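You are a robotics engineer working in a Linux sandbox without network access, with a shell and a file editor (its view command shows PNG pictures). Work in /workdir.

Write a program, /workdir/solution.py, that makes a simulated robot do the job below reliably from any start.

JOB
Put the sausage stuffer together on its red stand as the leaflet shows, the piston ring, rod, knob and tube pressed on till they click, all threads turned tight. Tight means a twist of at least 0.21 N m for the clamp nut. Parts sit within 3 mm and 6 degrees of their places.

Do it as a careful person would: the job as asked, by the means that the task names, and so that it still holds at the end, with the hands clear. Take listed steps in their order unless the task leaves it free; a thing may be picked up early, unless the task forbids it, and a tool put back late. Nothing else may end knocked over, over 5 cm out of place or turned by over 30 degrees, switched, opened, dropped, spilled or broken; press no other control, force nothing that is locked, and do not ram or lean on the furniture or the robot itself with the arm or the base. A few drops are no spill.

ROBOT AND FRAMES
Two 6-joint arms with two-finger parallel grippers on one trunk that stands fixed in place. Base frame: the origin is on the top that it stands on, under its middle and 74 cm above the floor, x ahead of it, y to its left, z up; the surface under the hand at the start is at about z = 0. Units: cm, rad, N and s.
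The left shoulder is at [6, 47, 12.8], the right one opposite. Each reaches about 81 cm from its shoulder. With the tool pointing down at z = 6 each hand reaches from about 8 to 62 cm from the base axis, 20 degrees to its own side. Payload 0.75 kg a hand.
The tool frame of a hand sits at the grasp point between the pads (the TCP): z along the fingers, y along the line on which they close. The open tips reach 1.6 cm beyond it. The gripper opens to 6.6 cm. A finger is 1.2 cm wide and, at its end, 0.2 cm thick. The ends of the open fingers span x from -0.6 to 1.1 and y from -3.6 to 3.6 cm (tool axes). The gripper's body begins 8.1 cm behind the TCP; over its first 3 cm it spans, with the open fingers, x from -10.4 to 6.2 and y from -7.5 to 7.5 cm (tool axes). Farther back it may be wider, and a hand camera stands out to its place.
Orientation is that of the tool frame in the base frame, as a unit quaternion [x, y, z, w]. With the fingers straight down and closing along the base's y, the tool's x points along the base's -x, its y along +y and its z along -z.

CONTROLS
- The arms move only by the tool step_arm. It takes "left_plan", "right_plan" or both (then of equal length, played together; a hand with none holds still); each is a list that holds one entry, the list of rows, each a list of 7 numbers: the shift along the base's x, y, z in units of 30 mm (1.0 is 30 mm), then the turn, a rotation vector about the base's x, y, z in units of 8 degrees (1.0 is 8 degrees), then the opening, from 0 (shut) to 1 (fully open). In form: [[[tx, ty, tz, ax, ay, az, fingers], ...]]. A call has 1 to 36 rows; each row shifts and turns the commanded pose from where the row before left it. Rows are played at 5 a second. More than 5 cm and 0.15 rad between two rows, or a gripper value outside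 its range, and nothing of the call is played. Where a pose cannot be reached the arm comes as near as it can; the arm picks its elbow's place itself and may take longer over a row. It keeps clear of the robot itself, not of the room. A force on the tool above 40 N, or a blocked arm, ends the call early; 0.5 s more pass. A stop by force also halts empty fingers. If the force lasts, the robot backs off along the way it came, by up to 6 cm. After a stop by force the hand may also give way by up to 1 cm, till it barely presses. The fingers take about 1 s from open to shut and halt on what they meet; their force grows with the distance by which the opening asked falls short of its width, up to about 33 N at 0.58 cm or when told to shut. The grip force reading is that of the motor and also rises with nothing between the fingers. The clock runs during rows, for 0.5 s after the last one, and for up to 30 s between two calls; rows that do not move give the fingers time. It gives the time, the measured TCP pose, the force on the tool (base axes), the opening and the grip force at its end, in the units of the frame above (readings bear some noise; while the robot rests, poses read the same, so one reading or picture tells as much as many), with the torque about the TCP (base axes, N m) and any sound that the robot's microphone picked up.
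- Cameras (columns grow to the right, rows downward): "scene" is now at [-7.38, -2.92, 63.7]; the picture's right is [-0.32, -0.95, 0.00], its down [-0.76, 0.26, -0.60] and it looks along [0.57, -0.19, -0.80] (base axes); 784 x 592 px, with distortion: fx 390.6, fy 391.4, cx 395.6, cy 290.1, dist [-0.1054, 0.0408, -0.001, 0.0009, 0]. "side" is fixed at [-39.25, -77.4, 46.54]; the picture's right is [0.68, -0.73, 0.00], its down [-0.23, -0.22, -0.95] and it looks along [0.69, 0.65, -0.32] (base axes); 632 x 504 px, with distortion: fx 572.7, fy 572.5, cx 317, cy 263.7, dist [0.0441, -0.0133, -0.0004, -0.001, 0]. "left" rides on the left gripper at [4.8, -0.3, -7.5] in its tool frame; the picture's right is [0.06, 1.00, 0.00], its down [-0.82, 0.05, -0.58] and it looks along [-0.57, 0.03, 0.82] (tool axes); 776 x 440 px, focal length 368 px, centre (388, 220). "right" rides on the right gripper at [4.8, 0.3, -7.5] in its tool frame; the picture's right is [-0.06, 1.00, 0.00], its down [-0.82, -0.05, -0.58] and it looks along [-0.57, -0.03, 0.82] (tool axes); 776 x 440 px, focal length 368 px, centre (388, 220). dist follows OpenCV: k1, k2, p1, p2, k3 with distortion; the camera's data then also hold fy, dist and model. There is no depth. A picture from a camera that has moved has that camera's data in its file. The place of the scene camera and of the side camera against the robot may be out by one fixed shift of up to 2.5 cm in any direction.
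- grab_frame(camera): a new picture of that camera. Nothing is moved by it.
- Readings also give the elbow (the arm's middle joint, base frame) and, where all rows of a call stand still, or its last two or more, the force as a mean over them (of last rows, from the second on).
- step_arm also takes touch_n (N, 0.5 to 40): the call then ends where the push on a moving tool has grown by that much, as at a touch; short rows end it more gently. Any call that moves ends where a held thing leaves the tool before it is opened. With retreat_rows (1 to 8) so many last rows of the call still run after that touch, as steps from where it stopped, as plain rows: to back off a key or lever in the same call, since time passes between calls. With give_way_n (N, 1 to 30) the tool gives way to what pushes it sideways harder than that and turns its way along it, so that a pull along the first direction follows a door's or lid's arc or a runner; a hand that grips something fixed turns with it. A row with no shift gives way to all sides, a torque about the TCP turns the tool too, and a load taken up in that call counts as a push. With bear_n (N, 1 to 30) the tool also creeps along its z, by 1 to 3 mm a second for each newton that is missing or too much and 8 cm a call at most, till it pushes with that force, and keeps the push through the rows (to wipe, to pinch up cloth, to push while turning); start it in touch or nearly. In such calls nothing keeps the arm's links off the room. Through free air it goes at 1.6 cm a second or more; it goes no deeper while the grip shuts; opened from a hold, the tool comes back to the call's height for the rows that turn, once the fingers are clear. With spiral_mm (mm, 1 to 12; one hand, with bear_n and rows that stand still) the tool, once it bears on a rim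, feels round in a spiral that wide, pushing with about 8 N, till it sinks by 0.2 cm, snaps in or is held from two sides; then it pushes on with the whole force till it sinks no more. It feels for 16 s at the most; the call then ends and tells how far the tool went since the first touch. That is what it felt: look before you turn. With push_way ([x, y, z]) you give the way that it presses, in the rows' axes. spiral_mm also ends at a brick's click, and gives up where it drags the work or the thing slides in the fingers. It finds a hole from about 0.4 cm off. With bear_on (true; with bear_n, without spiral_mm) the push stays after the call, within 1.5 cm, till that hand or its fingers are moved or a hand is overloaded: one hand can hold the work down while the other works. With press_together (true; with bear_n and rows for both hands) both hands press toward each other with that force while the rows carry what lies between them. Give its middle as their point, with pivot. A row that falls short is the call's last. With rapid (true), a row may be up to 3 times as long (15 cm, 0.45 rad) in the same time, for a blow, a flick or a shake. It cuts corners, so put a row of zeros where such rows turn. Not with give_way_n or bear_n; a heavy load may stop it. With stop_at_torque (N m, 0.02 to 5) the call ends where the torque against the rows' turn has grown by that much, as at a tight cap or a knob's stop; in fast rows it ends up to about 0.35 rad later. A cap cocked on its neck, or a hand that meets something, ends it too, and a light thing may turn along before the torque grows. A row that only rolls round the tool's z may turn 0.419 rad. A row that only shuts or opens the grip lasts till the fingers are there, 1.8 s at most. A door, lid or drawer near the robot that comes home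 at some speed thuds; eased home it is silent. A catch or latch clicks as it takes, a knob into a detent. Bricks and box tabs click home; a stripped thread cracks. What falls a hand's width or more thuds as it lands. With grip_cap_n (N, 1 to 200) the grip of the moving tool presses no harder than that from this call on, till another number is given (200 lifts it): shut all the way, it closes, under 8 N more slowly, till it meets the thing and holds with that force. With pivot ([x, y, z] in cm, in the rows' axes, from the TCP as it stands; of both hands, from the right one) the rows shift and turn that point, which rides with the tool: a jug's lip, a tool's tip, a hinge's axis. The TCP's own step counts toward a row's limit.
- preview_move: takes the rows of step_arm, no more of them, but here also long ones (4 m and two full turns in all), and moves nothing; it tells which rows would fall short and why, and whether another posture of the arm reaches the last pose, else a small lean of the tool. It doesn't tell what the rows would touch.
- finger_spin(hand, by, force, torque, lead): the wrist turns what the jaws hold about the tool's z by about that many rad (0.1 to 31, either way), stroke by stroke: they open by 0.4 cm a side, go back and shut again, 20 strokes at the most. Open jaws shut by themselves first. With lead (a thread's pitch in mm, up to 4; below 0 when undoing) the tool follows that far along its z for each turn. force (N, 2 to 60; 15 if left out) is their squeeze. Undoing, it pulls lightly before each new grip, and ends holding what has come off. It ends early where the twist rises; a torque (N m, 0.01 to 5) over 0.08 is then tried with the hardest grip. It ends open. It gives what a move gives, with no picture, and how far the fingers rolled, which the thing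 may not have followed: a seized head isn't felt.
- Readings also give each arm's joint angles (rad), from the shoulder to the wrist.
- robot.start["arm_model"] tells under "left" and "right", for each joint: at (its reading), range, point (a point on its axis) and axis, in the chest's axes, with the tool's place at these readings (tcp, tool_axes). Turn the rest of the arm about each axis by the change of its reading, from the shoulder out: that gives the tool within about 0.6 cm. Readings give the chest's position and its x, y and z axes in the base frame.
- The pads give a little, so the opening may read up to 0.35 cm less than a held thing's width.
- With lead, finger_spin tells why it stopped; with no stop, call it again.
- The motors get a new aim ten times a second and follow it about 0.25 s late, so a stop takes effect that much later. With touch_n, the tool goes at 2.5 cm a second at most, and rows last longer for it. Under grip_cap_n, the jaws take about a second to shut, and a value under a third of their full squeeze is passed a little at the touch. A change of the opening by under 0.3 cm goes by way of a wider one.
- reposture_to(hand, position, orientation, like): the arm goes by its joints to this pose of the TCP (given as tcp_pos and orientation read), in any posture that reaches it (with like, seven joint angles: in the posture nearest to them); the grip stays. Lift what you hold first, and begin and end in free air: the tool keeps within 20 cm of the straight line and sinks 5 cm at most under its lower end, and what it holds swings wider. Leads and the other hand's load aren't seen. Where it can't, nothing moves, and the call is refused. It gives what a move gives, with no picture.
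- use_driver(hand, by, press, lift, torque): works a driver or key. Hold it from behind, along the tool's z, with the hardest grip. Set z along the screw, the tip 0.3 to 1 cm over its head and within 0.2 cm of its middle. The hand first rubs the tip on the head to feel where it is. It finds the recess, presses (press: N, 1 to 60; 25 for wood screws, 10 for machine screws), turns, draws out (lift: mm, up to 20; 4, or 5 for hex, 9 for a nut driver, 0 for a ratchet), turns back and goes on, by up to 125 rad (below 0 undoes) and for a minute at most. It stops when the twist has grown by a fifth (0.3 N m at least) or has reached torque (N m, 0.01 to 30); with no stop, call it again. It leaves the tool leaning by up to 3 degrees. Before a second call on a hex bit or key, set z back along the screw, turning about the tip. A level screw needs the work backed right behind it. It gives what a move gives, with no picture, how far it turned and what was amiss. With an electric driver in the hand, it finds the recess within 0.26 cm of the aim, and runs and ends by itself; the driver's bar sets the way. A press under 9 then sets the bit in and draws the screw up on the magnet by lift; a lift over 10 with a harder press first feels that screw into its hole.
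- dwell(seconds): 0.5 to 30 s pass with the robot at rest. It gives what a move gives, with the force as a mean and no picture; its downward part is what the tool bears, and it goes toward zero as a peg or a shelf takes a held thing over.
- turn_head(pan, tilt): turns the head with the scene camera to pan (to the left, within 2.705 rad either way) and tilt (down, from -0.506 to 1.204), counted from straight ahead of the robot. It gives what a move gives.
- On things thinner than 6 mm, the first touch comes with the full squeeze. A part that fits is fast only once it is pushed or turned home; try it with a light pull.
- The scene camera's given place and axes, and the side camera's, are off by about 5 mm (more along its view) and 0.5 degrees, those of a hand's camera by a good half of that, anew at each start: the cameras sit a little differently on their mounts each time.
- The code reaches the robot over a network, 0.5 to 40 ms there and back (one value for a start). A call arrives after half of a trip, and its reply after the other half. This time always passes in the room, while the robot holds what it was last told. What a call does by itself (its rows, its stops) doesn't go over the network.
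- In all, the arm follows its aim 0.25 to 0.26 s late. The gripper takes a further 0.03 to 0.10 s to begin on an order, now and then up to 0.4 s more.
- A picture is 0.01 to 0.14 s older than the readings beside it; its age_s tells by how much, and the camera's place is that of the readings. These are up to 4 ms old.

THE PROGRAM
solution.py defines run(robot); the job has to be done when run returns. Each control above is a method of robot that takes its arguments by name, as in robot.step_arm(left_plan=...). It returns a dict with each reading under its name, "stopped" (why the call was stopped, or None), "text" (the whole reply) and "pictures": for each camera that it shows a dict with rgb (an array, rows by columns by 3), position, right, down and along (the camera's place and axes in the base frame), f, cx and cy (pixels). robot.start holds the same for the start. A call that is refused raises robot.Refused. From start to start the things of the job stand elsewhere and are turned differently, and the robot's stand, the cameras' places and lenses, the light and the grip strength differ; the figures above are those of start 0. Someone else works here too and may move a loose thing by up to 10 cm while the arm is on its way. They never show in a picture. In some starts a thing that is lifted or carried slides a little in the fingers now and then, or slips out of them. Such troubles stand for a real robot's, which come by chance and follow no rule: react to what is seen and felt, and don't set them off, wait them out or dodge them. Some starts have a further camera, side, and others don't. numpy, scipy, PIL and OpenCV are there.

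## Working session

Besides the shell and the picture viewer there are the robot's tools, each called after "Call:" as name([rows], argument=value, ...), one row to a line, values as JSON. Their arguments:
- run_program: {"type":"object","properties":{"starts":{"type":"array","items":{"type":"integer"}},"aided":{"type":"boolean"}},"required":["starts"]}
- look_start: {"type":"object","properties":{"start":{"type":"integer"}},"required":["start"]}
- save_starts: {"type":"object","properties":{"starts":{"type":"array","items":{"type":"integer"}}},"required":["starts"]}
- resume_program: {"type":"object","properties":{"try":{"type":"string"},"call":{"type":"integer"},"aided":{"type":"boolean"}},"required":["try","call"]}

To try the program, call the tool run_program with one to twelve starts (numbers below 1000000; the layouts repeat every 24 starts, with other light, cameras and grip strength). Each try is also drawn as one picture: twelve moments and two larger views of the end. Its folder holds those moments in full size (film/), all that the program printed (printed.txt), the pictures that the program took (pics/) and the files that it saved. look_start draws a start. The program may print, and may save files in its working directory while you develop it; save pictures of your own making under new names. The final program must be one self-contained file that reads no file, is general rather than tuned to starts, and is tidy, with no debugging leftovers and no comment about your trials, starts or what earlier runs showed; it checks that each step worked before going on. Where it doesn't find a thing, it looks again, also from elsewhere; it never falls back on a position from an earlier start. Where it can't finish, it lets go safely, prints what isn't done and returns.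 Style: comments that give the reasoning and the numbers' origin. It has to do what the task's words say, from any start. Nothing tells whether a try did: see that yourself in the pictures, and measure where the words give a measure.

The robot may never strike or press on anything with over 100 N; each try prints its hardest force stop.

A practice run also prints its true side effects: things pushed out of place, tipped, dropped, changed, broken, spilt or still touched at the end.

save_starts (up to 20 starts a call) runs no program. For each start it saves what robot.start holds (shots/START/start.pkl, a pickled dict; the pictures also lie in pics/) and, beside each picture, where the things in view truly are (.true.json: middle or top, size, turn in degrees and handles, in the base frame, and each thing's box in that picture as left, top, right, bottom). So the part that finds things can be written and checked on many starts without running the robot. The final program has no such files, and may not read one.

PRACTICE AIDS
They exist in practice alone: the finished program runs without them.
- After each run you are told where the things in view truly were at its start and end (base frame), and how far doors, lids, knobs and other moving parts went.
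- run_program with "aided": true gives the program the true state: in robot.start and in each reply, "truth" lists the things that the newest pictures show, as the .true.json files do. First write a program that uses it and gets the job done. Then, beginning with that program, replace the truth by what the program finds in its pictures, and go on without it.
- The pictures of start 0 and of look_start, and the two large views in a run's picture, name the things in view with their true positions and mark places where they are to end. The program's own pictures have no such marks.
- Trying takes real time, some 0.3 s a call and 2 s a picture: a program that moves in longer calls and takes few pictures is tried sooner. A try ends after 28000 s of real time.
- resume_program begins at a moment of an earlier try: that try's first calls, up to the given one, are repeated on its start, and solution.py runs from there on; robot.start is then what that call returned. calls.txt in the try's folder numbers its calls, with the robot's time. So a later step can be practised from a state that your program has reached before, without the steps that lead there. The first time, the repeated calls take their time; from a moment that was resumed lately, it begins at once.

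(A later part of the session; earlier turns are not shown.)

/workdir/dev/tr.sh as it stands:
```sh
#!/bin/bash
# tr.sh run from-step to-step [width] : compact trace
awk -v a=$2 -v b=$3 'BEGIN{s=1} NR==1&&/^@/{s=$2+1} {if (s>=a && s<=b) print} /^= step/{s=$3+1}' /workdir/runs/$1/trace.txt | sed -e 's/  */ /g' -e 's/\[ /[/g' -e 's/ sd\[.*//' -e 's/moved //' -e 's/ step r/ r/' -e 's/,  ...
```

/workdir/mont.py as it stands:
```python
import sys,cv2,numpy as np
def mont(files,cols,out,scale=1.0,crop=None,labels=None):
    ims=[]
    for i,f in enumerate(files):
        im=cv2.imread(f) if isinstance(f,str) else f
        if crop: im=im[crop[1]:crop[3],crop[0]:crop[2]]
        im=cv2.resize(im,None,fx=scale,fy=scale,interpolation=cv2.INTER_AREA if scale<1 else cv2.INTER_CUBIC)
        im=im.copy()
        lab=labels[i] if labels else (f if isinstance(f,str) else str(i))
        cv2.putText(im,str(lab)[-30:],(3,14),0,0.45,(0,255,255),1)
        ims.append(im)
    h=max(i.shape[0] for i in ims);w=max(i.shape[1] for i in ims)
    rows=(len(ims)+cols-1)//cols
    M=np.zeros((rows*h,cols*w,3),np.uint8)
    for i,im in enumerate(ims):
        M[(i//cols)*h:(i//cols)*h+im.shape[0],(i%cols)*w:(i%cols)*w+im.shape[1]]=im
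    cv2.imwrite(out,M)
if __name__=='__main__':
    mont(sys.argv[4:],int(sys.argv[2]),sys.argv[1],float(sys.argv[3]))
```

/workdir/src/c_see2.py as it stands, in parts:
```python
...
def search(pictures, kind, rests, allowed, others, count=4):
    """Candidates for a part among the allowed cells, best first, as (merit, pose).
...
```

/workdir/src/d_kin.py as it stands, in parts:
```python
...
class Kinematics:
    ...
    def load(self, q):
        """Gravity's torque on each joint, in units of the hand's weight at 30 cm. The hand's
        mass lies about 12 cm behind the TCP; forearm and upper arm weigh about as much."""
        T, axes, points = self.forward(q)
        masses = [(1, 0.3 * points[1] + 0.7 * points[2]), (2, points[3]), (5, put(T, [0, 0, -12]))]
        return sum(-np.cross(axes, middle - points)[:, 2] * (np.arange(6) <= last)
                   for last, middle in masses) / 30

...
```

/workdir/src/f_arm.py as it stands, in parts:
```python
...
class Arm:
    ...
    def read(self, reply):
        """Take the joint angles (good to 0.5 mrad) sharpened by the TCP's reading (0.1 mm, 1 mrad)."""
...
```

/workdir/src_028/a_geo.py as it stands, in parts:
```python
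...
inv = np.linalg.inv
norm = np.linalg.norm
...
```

```bash
cd /workdir; cat > dev/ts.sh <<'E'
#!/bin/bash
# ts.sh run from to [width]: terse trace
/workdir/dev/tr.sh $1 $2 $3 ${4:-200} | grep -v "fit loose" | grep -v sight_stand | grep -v "fit search_askew" | awk '!(/^ #[0-9]* t/ && !/heard|stop|left the|reach/)'
E
chmod +x dev/ts.sh; dev/ts.sh 029_start145 5 5 190 | head -150
```

```text
> pick [ring 2.5]
 #71 pic truth [(ring [3.5 -24.72 2.1] 0 80.0)]
 fit confirm ring share 0.81 mm[-0.51 -0.09 0.15] deg[-0.24 -0.2 -0.02] at[3.43 -24.75 1.75] axis[-0.2 0.26]
 settled [-0.06 -0.44 -0.29]
> bring [4 5.6]
 #76 pic truth [(ring [3.6 -24.62 4.7] 1 80.0) (believed [3.46 -24.7 4.72])]
 fit firm ring share 0.74 mm[-0.06 0.24 0.59] deg[0.03 0.09 -0.04] at[3.46 -24.68 4.43] axis[-0.45 0.02]
 settled [-0.18 0.08 -0.13]
> enter [0.76 piston]
 #80 pic truth [(ring [0.1 0.08 10.2] 0 108.0) (believed [0.02 0.01 10.27])]
 fit firm ring share 0.78 mm[-0.17 0.15 0.61] deg[0. 0.19 -0.04] at[0.02 0.01 9.92] axis[0.04 0.12]
 settled [0.5 0.04 -0.27]
 lower to -0.09: 0.38 aside(base) [0.64 0.66 -0. ]
 lower to 1.76: 2.01 aside(base) [0.28 0.28 -0. ]
 #88 pic truth [(ring [0.1 -0.02 8.4] 9 108.0) (believed [-0.01 -0.02 8.39])]
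 fit firm ring share 0.77 mm[-0.15 0.17 0.56] deg[0.01 0.18 -0.04] at[-0.01 -0.01 8.03] axis[-0.08 -0.18]
 SLID ring mm[0.78 0.25 -1.05] deg[-0.36 9.4 3.56]
 settled [0.19 -0.17 -0.18]
 lower to -0.09: 0.49 aside(base) [0.3 0.56 -0. ]
 lower to 1.76: 1.87 aside(base) [-1.45 2.1 -0. ]
 #99 pic truth [(ring [-0.1 0.28 8.2] 10 112.0) (believed [-0.2 0.17 8.21])]
 fit firm ring share 0.82 mm[0.01 0.03 -0.08] deg[-0.12 0.21 -0.72] at[-0.23 0.13 7.86] axis[5.03 7.97]
 fit check piston share 0.33 mm[-0.49 -4.5 -0.76] deg[0.37 0.17 0. ] at[-0.11 -0.51 4.99] axis[0.04 -0.65]
 settled [-0.04 -0.43 -0.13]
 lower to -0.09: 0.48 aside(base) [-1.14 2.28 -0. ]
 lower to 1.76: 1.92 aside(base) [-0.47 0.72 -0. ]
 #108 pic truth [(ring [0.0 0.08 8.3] 15 113.0) (believed [-0.08 -0.01 8.27])]
 fit firm ring share 0.79 mm[0.01 0.03 -0.14] deg[-0.17 0.28 -0.96] at[-0.11 -0.06 7.92] axis[4.64 8.17]
 SLID ring mm[0.37 0.1 -0.96] deg[-0.41 5.22 8.61]
mount ring: the ring has shifted in the fingers
> bring [4 5.6]
 #109 pic truth [(ring [0.0 0.08 8.4] 15 113.0) (believed [-0.09 -0.03 8.37])]
 fit firm ring share 0.89 mm[-0.02 0.03 -0.01] deg[0.05 0.12 -1.27] at[-0.14 -0.09 8.03] axis[8.86 11. ]
 settled [-0.73 0.78 -1.53]
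> enter [0.76 piston]
 #113 pic truth [(ring [0.0 0.28 10.3] 15 176.0) (believed [-0.09 0.18 10.34])]
 fit firm ring share 0.89 mm[-0.03 -0.01 0. ] deg[-0.04 0.13 -1.32] at[-0.05 0.11 10. ] axis[-7.4 11.98]
 settled [-0.53 -0.03 -0.76]
 lower to -0.09: 0.27 aside(base) [0.93 -0.27 0. ]
> press []
 lower to -0.20: 0.07 aside(base) [1.01 -0.37 0. ]
 lower to -0.50: 0.01 aside(base) [0.62 -0.13 0. ]
 lower to -0.80: 0.01 aside(base) [0.7 -0.05 0. ]
 lower to -1.10: -0.00 aside(base) [0.91 0.17 -0. ]
 lower to -1.40: 0.01 aside(base) [1.09 0.32 -0. ]
 lower to 2.50: 2.52 aside(base) [1.24 -1.79 0. ]
mount ring: the ring doesnt click
> lay_down []
 #130 t199.2 r34 p[19.05 -9.73 20.6] F[-2.6 -8.0 -6.3] Mz0.03 q6 -2.211 w0.0 g7.0 heard: thud | stopped in row 24 : the held thing left the tool
mount ring: there is nothing between the fingers
> hunt [ring]
 #132 pic truth [(ring [-11.2 -13.02 1.6] 180 158.0)]
 #134 pic truth [(ring [-11.2 -13.02 1.6] 180 158.0)]
 #136 pic truth [(ring [-11.2 -13.02 1.6] 180 158.0)]
 search ring in 3: 0.21[19.8 -27.6 1.7]z1.0 0.18[43.6 -12.2 -0. ]z1.0 0.11[41.8 -11.7 1.7]z1.0
 askew ring in 3: 
 #138 pic truth [(ring [-11.2 -13.02 1.6] 180 158.0)]
 #140 pic truth [(ring [-11.2 -13.02 1.6] 180 158.0)]
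 #142 pic truth [(ring [-11.2 -13.02 1.6] 180 158.0)]
 search ring in 6: 0.10[40.7 -13.9 1.7]z1.0 0.09[41.9 -11.7 1.7]z1.0 0.05[4.9 -0.8 1.8]z1.0
 askew ring in 3: 0.68[20.4 -28.6 1.1]z1.00
> pick [ring 2.5]
 #144 pic truth [(ring [-11.2 -13.02 1.6] 180 158.0)]
 fit confirm ring share 0.81 mm[-0.56 -0.24 1.49] deg[-0.25 0.33 -0.16] at[-11.26 -13.01 1.3 ] axis[-0.93 -0.59]
 settled [-0.26 -0.75 0.58]
> bring [4 5.6]
 #154 pic truth [(ring [-11.2 -13.02 4.2] 179 158.0) (believed [-11.2 -13.03 4.09])]
 fit firm ring share 0.71 mm[-0.28 -0.13 1.07] deg[-0.16 0.05 -0.01] at[-11.22 -13.04 3.85] axis[-0.98 -0.4 ]
 settled [0.63 0.74 -0.66]
> enter [0.76 piston]
 #158 pic truth [(ring [0.1 0.08 10.4] 178 -148.0) (believed [0.08 0.05 10.39])]
 fit firm ring share 0.74 mm[-0.11 -0.32 1.17] deg[-0.32 -0.15 -0.01] at[0.08 0.04 10.05] axis[-0.01 0.33]
 settled [0.42 -0.29 0.22]
 lower to -0.09: 0.51 aside(base) [0.57 1.44 -0. ]
 lower to 1.76: 2.04 aside(base) [0.29 1.61 -0. ]
 #162 pic truth [(ring [0.0 0.18 8.4] 165 -150.0) (believed [-0.02 0.12 8.41])]
 fit firm ring share 0.71 mm[-0.09 -0.36 1.18] deg[-0.25 -0.15 -0.01] at[-0.02 0.12 8.06] axis[0.03 -0.26]
 SLID ring mm[1.78 0.27 -1.92] deg[0.06 14.59 6.57]
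 settled [0.33 -0.15 1.25]
 lower to -0.09: 0.55 aside(base) [-0.15 1.55 -0. ]
 lower to 1.76: 1.95 aside(base) [0.19 1.56 -0. ]
 #174 pic truth [(ring [0.1 0.18 8.3] 167 -143.0) (believed [-0.04 0.12 8.27])]
 fit firm ring share 0.90 mm[-0.06 -0.11 0.38] deg[0.21 -0.02 -1.01] at[-0.09 0.04 7.97] axis[6.93 11.98]
 fit check piston share 0.87 mm[-2.27 -1.35 0.28] deg[0.07 0.01 0. ] at[-0.29 -0.19 5.08] axis[-0.11 -0.33]
mount ring: the ring has shifted in the fingers
> lay_down []
 #177 pic truth [(ring [-13.6 7.68 4.3] 166 11.0) (believed [-13.6 7.62 4.37])]
 fit firm ring share 0.95 mm[0.12 0.08 0.52] deg[-0.3 0.3 -1.12] at[-13.53 7.67 4.04] axis[-11.39 -8.01]
> pick [ring 2.5]
 #182 pic truth [(ring [-13.4 7.68 0.4] 180 11.0)]
 fit confirm ring share 0.82 mm[0.52 0.43 0.41] deg[-0.25 -0.03 -0.01] at[-13.49 7.66 0.04] axis[-0.03 0.25]
 settled [-0.56 0.28 0.14]
> bring [4 5.6]
 #187 pic truth [(ring [-13.4 7.78 3.1] 180 11.0) (believed [-13.45 7.82 3.11])]
 fit firm ring share 0.74 mm[-0.31 -0.43 0.7 ] deg[-0.06 0.05 -0.02] at[-13.48 7.78 2.83] axis[-0.09 0.05]
 settled [0.4 1.22 0.32]
> enter [0.76 piston]
 #191 pic truth [(ring [-0.2 -0.02 10.2] 179 -11.0) (believed [-0.25 -0.12 10.26])]
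 fit firm ring share 0.79 mm[-0.46 -0.29 0.7 ] deg[-0.07 0.11 -0.02] at[-0.25 -0.11 9.91] axis[-0.12 -0.28]
 settled [-0.49 -0.05 -0.3 ]
 #194 t328.6 r4 p[31.15 -16.31 7.81] F[1.2 3.3 13.5] Mz-0.04 q6 0.026 w5.1 g20.3 heard: snap
 lower to -0.09: 0.06 aside(base) [-0.11 -0.09 0. ]
> press []
> let_go []
 #197 pic truth [(ring [-0.2 -0.12 6.4] 180 -11.0)]
 fit check ring share 0.79 mm[-0.2 -0.11 0.53] deg[0.25 -0.19 -0. ] at[-0.3 -0.2 6.05] axis[-0.12 -0.17]
 fit check piston share 0.91 mm[0.17 0.44 -0.58] deg[-0.13 0.03 -0. ] at[-0.27 -0.14 5.04] axis[-0.12 -0.25]
= step 5 (mount ring) done at call 197
```

```bash
cd /workdir && cat > dev/enters.py <<'E'
import glob,re,sys,collections
D=collections.defaultdict(list)
for f in sorted(sum([glob.glob(f'/workdir/runs/{p}_start*/trace.txt') for p in sys.argv[1:]],[])):
    cur=None;key=None;run=f.split('start')[1].split('/')[0]
    def close():
        if key: D[key].append((n,rubs,run))
    for l in open(f):
        if l.startswith('> pick'): close();key=None;cur=re.search(r"'(\w+)",l).group(1)
        elif l.startswith('> enter'): close();g=float(re.search(r'\[([\d.]+)',l).group(1));key=(cur,g);n=0;rubs=0
        elif l.startswith('> rub'): rubs+=1
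        elif l.startswith(('> ','mount','= ')): close();key=None
        elif key and 'lower to' in l and abs(float(re.search(r'to ([-\d.]+):',l).group(1))-(key[1]-.85))<.011: n+=1
for k,v in D.items():
    c=collections.Counter(n for n,r,_ in v);print(k,len(v),'tries',sorted(c.items()),'rubbed',sum(r>0 for n,r,_ in v),[f'{run}:{n}' for n,r,run in v if n>2])
E
python dev/enters.py 024 025 026 027 029
```

```text
('ring', 0.76) 57 tries [(1, 49), (2, 4), (3, 2), (6, 1), (8, 1)] rubbed 0 ['107:6', '107:3', '136:8', '145:3']
('rod', 1.55) 49 tries [(1, 44), (2, 4), (12, 1)] rubbed 0 ['141:12']
('barrel', 1.6) 49 tries [(1, 43), (2, 4), (13, 1), (14, 1)] rubbed 3 ['107:14', '107:13']
('yoke', 3.16) 44 tries [(1, 43), (2, 1)] rubbed 3 []
('yoke', 1.2) 44 tries [(1, 42), (2, 2)] rubbed 30 []
('bush', 4.2) 47 tries [(1, 46), (3, 1)] rubbed 0 ['131:3']
('bush', 1.14) 47 tries [(1, 42), (2, 2), (8, 2), (14, 1)] rubbed 17 ['102:8', '102:14', '102:8']
('nut', 1.96) 80 tries [(0, 1), (1, 74), (2, 3), (3, 1), (8, 1)] rubbed 8 ['108:3', '109:8']
('knob', 1.17) 38 tries [(1, 30), (2, 7), (4, 1)] rubbed 0 ['101:4']
('tube', 1.2) 37 tries [(1, 35), (4, 2)] rubbed 6 ['104:4', '106:4']
```

```bash
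cd /workdir && cat > /tmp/s5.py <<'E'
import glob,re
for f in sorted(sum([glob.glob(f'/workdir/runs/{p}_start*/trace.txt') for p in ('023','024','025','026','027','029')],[])):
    on=False;out=[];n=0
    for l in open(f):
        if l.startswith('> pick'): on="'ring'" in l;out.append('\n    PICK') if on and n else 0
        if not on: continue
        if 'lower to -0.09' in l: n+=1;m=re.search(r': ([-\d.]+) aside\(base\) \[\s*([-\d.]+)\s+([-\d.]+)',l);out.append(f"h{m.group(1)}({float(m.group(2)):.1f},{float(m.group(3)):.1f})")
        if 'pic truth' in l and n:
            m=re.search(r"'ring', \[[^\]]*\], (\d+)",l)
            if m: out.append(f"t{min(int(m.group(1)),180-int(m.group(1)))}")
        if 'check piston' in l: m=re.search(r'share ([\d.]+) moved mm\[\s*([-\d.]+)\s+([-\d.]+)',l);out.append(f"P{m.group(1)}({float(m.group(2)):.1f},{float(m.group(3)):.1f})")
        if l.startswith('mount'): out.append('<'+l.split(': ')[1].strip()[-14:]+'>')
        if 'snap' in l: out.append('SNAP')
    s=' '.join(out)
    print(f.split('/')[3],s) if n>1 else print(f.split('/')[3][-3:],s.replace(' t0','').replace(' SNAP',''),end=' | ') if n else 0
E
python /tmp/s5.py | cut -c1-900
```

```text
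100 SNAP h0.01(-0.2,-0.1) P0.90(-0.5,-0.2) | 105 SNAP h0.08(0.2,-0.2) P0.87(0.5,0.2) | 100 SNAP h0.09(0.0,0.1) P0.89(0.4,0.1) | 101 SNAP h0.04(0.1,0.1) P0.88(0.5,0.1) | 102 SNAP h0.12(0.2,-0.3) P0.91(0.8,0.3) | 103 h0.06(0.1,0.1) P0.88(0.3,-0.0) | 104 SNAP h0.10(0.1,-0.2) P0.89(-1.2,1.1) | 105 SNAP h0.09(-0.8,-0.0) P0.87(-0.9,0.3) | 106 SNAP h0.05(0.6,0.1) P0.89(0.9,-0.1) | 024_start107 h0.24(0.5,0.4) t5 h0.86(1.6,-1.7) t1 h0.86(0.9,1.3) t1 P0.88(-2.9,1.9) h0.66(-0.0,0.1) t3 h0.55(1.6,1.3) t7 h0.50(-0.4,1.1) t7 <the hand's way> t7 t7 h0.27(-0.5,-0.4) t6 h0.55(-0.1,0.7) t2 h0.19(0.1,-0.1) < doesn't click> t2 t3 h0.13(1.0,1.1) < doesn't click> t2 t2 h0.15(0.1,0.7) < doesn't click> t2 t2 h0.18(1.8,-0.2) SNAP t0 P0.90(2.6,-0.1)
108 SNAP h0.06(-0.7,0.3) P0.87(-0.7,0.1) | 109 SNAP h0.01(0.1,-0.2) P0.89(0.3,-0.1) | 110 SNAP h-0.06(-0.6,0.6) P0.90(-0.3,0.7) | 111 SNAP h0.15(0.4,-0.4) P0.90(0.8,-0.1) | 102 h0.18(-0.2,-0.1) P0.91(0.3,0.4) | 103 h0.30(0.1,0.8) P0.88(0.6,0.4) | 107 h0.11(0.7,-0.3) P0.90(0.4,-0.1) | 110 SNAP h0.13(-0.1,0.8) P0.91(0.3,1.1) | 025_start112 h0.45(1.3,1.6) t10 h0.44(1.5,1.6) t11 P0.90(-0.1,-0.2) <in the fingers> t11 t11 h0.35(1.1,-0.1) SNAP t0 P0.86(1.9,-1.0)
113 SNAP h0.16(0.3,0.3) P0.89(0.7,0.5) | 025_start114 h0.44(1.5,1.4) t10 h0.21(-0.4,0.2) SNAP t0 P0.88(-0.0,0.6)
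116 SNAP h0.02(-0.3,-0.1) P0.90(0.2,0.0) | 117 SNAP h0.05(-0.1,0.1) P0.87(0.1,0.3) | 118 SNAP h0.04(0.3,0.2) P0.90(-0.1,0.3) | 119 h0.25(0.3,0.0) P0.90(0.5,0.7) | 120 SNAP h0.05(0.0,-0.2) P0.90(0.4,0.3) | 026_start121 h0.52(0.0,1.3) t2 h0.25(0.0,0.0) SNAP t0 P0.93(0.4,0.1)
125 <all on purpose> h0.05(0.1,0.0) P0.91(0.3,0.3) | 126 <all on purpose> <has been moved> h0.20(0.2,0.7) P0.91(0.3,0.2) | 128 h0.11(-0.1,-0.3) P0.86(0.7,0.2) | 131 <all on purpose> h0.07(-0.1,-0.4) P0.89(0.3,0.2) | 132 SNAP h0.05(0.1,0.0) P0.90(0.3,0.1) | 134 SNAP h0.00(-0.2,-0.1) P0.87(0.1,-0.2) | 027_start136 h0.50(0.9,0.6) t3 h0.55(1.0,1.9) t3 P0.87(0.1,0.3) h0.62(0.5,2.5) t7 h0.44(0.7,-1.0) t8 h0.54(0.1,1.3) t13 P0.90(2.1,-2.1) h0.55(0.6,1.8) t13 h0.46(-0.5,0.1) t13 h0.48(1.1,1.0) t13 P0.87(2.8,-2.1) <in the fingers> t13 t13 h0.29(-0.6,0.7) SNAP t0 P0.90(-0.2,2.6)
138 <all on purpose> <s another grip> <has been moved> <s another grip> h0.29(-0.1,0.7) P0.89(0.1,0.4) | 140 SNAP h-0.04(0.2,0.1) P0.77(-0.0,0.5) | 141 <the hand's way> <all on purpose> h0.03(0.4,-0.3) P0.81(0.0,-0.1) | 143 SNAP h0.25(0.6,-0.3) P0.88(0.6,0.1) | 144 h0.34(0.7,0.6) P0.86(0.2,0.3) | 029_start145 h0.38(0.6,0.7) t9 h0.49(0.3,0.6) t10 P0.33(-0.5,-4.5) h0.48(-1.1,2.3) t15 <in the fingers> t15 t15 h0.27(0.9,-0.3) < doesn't click> <en the fingers> t0 t0 t0 t0 t0 t0 
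    PICK t0 t1 t2 h0.51(0.6,1.4) t15 h0.55(-0.1,1.6) t13 P0.87(-2.3,-1.4) <in the fingers> t14 
    PICK t0 t0 t1 SNAP h0.06(-0.1,-0.1) t0 P0.91(0.2,0.4)
146 SNAP h0.07(0.3,0.1) P0.91(0.2,0.4) | 147 SNAP h0.07(0.7,-0.9) P0.88(0.6,-1.1) | 148 SNAP h0.19(0.5,-0.1) P0.85(0.4,0.1) | 149 SNAP h0.03(0.1,0.2) P0.82(0.1,-0.0) | 150 SNAP h0.08(-0.1,-0.2) P0.90(0.2,0.2) | 151 h0.15(0.3,-0.1) P0.87(0.7,-0.1) | 152 SNAP h0.23(0.6,0.8) P0.90(0.8,0.6) | 153 SNAP h0.16(0.1,-0.0) P0.88(0.6,0.5) | 154 SNAP h0.07(0.5,-0.1) P0.88(0.8,0.2) | 155 SNAP h0.09(0.5,-0.2) P0.89(0.4,0.2) | 
```

```bash
cd /workdir && cat > /tmp/s6.py <<'E'
exec(open('/workdir/dev/lib.py').read())
import re
for run in '024_start107 025_start112 025_start114 026_start121 027_start136 029_start145'.split():
    D=pickle.load(open('/workdir/runs/'+run+'/log.pkl','rb'));F=D['fits'];last=None;out=[]
    for n in sorted({f['n'] for f in F if f['name']=='ring' and f['n'] and f['who'] in('firm','loose')}):
        ff=[f for f in F if f['n']==n and f['name']=='ring' and f['who'] in('firm','loose')];f=max(ff,key=lambda f:f['share'])
        rel=inv(f['stand'])@f['T']
        if norm(rel[:2,3])<1: out.append(f"#{n} z{rel[2,3]:.0f} {np.degrees(rel[:2,2]).round(0)}")
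    print(run,' '.join(out[:9]))
E
python /tmp/s6.py; for r in 025_start112 025_start114 026_start121 027_start136; do dev/tr.sh $r 5 5 170 | sed -n '/> enter/,/lower to -0.09/p' | grep -v "fit loose" | head -14 | grep -E "settled|lower|sight_stand|firm" ; done
```

```text
024_start107 #119 z10 [-0. -0.] #124 z8 [3. 4.] #140 z8 [3. 4.] #144 z8 [1. 1.] #160 z8 [2. 2.] #176 z8 [4. 6.] #183 z8 [4. 7.] #196 z7 [3. 7.] #200 z10 [ 4. -6.]
025_start112 #101 z10 [0. 0.] #115 z8 [6. 8.] #129 z8 [5. 8.] #130 z8 [6. 8.] #134 z10 [-5.  9.]
025_start114 #84 z10 [-0.  0.] #98 z8 [-0. -1.]
026_start121 #84 z10 [0. 0.] #91 z8 [-0. -0.]
027_start136 #100 z10 [0. 0.] #114 z8 [ 0. -0.] #128 z8 [ 0. -0.] #142 z8 [-4.  5.] #156 z8 [-6.  8.] #170 z8 [-8. 10.] #178 z8 [-8.  9.] #182 z8 [-9.  9.] #188 z8 [-9.  9.]
029_start145 #80 z10 [0. 0.] #88 z8 [5. 7.] #99 z8 [5. 8.] #108 z8 [ 8. 11.] #109 z8 [ 9. 11.] #113 z10 [-7. 12.] #158 z10 [0. 1.] #162 z8 [ 9. 11.] #174 z8 [ 7. 12.]
 fit firm ring share 0.70 mm[0.3 0.78 0.85] deg[0.34 0.01 -0.02] at[-0. -0.28 9.97] axis[0.09 0.08]
 fit sight_stand stand share 0.88 mm[-0.22 -0.3 -0.53] deg[-0.08 0.13 -0.01] at[-0.02 -0.03 -0.05] axis[0.13 0.08]
 fit firm ring share 0.81 mm[0.41 0.38 -0. ] deg[-0.05 -0.2 -0. ] at[-0.08 -0.25 9.85] axis[-0.19 0.26]
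 fit sight_stand stand share 0.87 mm[-1.05 0.03 -0.35] deg[-0.04 0.07 0.16] at[-0.11 0. -0.03] axis[0.07 0.04]
 fit firm ring share 0.76 mm[-0.04 0.28 0.48] deg[0.24 0. 0.01] at[-0.02 -0. 9.94] axis[-0.08 0.58]
 fit sight_stand stand share 0.89 mm[-0.36 -0.27 0.21] deg[0.05 0.03 0.03] at[-0.04 -0.03 0.02] axis[0.04 -0.05]
 settled [0.01 0.45 -1.18]
 lower to -0.09: 0.52 aside(base) [0.02 1.28 0. ]
 fit firm ring share 0.82 mm[-0.49 0.5 -0.28] deg[0.04 0.39 0.03] at[-0.07 -0.01 9.95] axis[0.31 0.32]
 fit sight_stand stand share 0.88 mm[-0.58 -0.42 -0.14] deg[-0.03 0.15 -0.01] at[-0.06 -0.04 -0.01] axis[0.15 0.03]
```

```bash
cd /workdir && ls && wc -l src/*.py && cat build.sh
```

```text
build.sh
dev
mont.py
pics
runs
shots
solution.py
src
src_024
src_026
src_028
start0
v
  196 src/a_geo.py
   53 src/b_parts.py
  152 src/c_see.py
  232 src/c_see2.py
   71 src/d_kin.py
   83 src/d_kin2.py
   93 src/e_room.py
  255 src/f_arm.py
  734 src/g_job.py
   14 src/h_run.py
 1883 total
#!/bin/bash
# ./build.sh [final | runs/NNN_startS/stateK.pkl]
cd /workdir
if [ "$1" = final ]; then cat src/*.py > solution.py; else cat src/*.py dev/wrap.py > solution.py; fi
if [ -f "$1" ]; then echo "_RESUME = '$(base64 -w0 $1)'" >> solution.py; fi
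python -c "import runpy;runpy.run_path('solution.py')" && echo built
```

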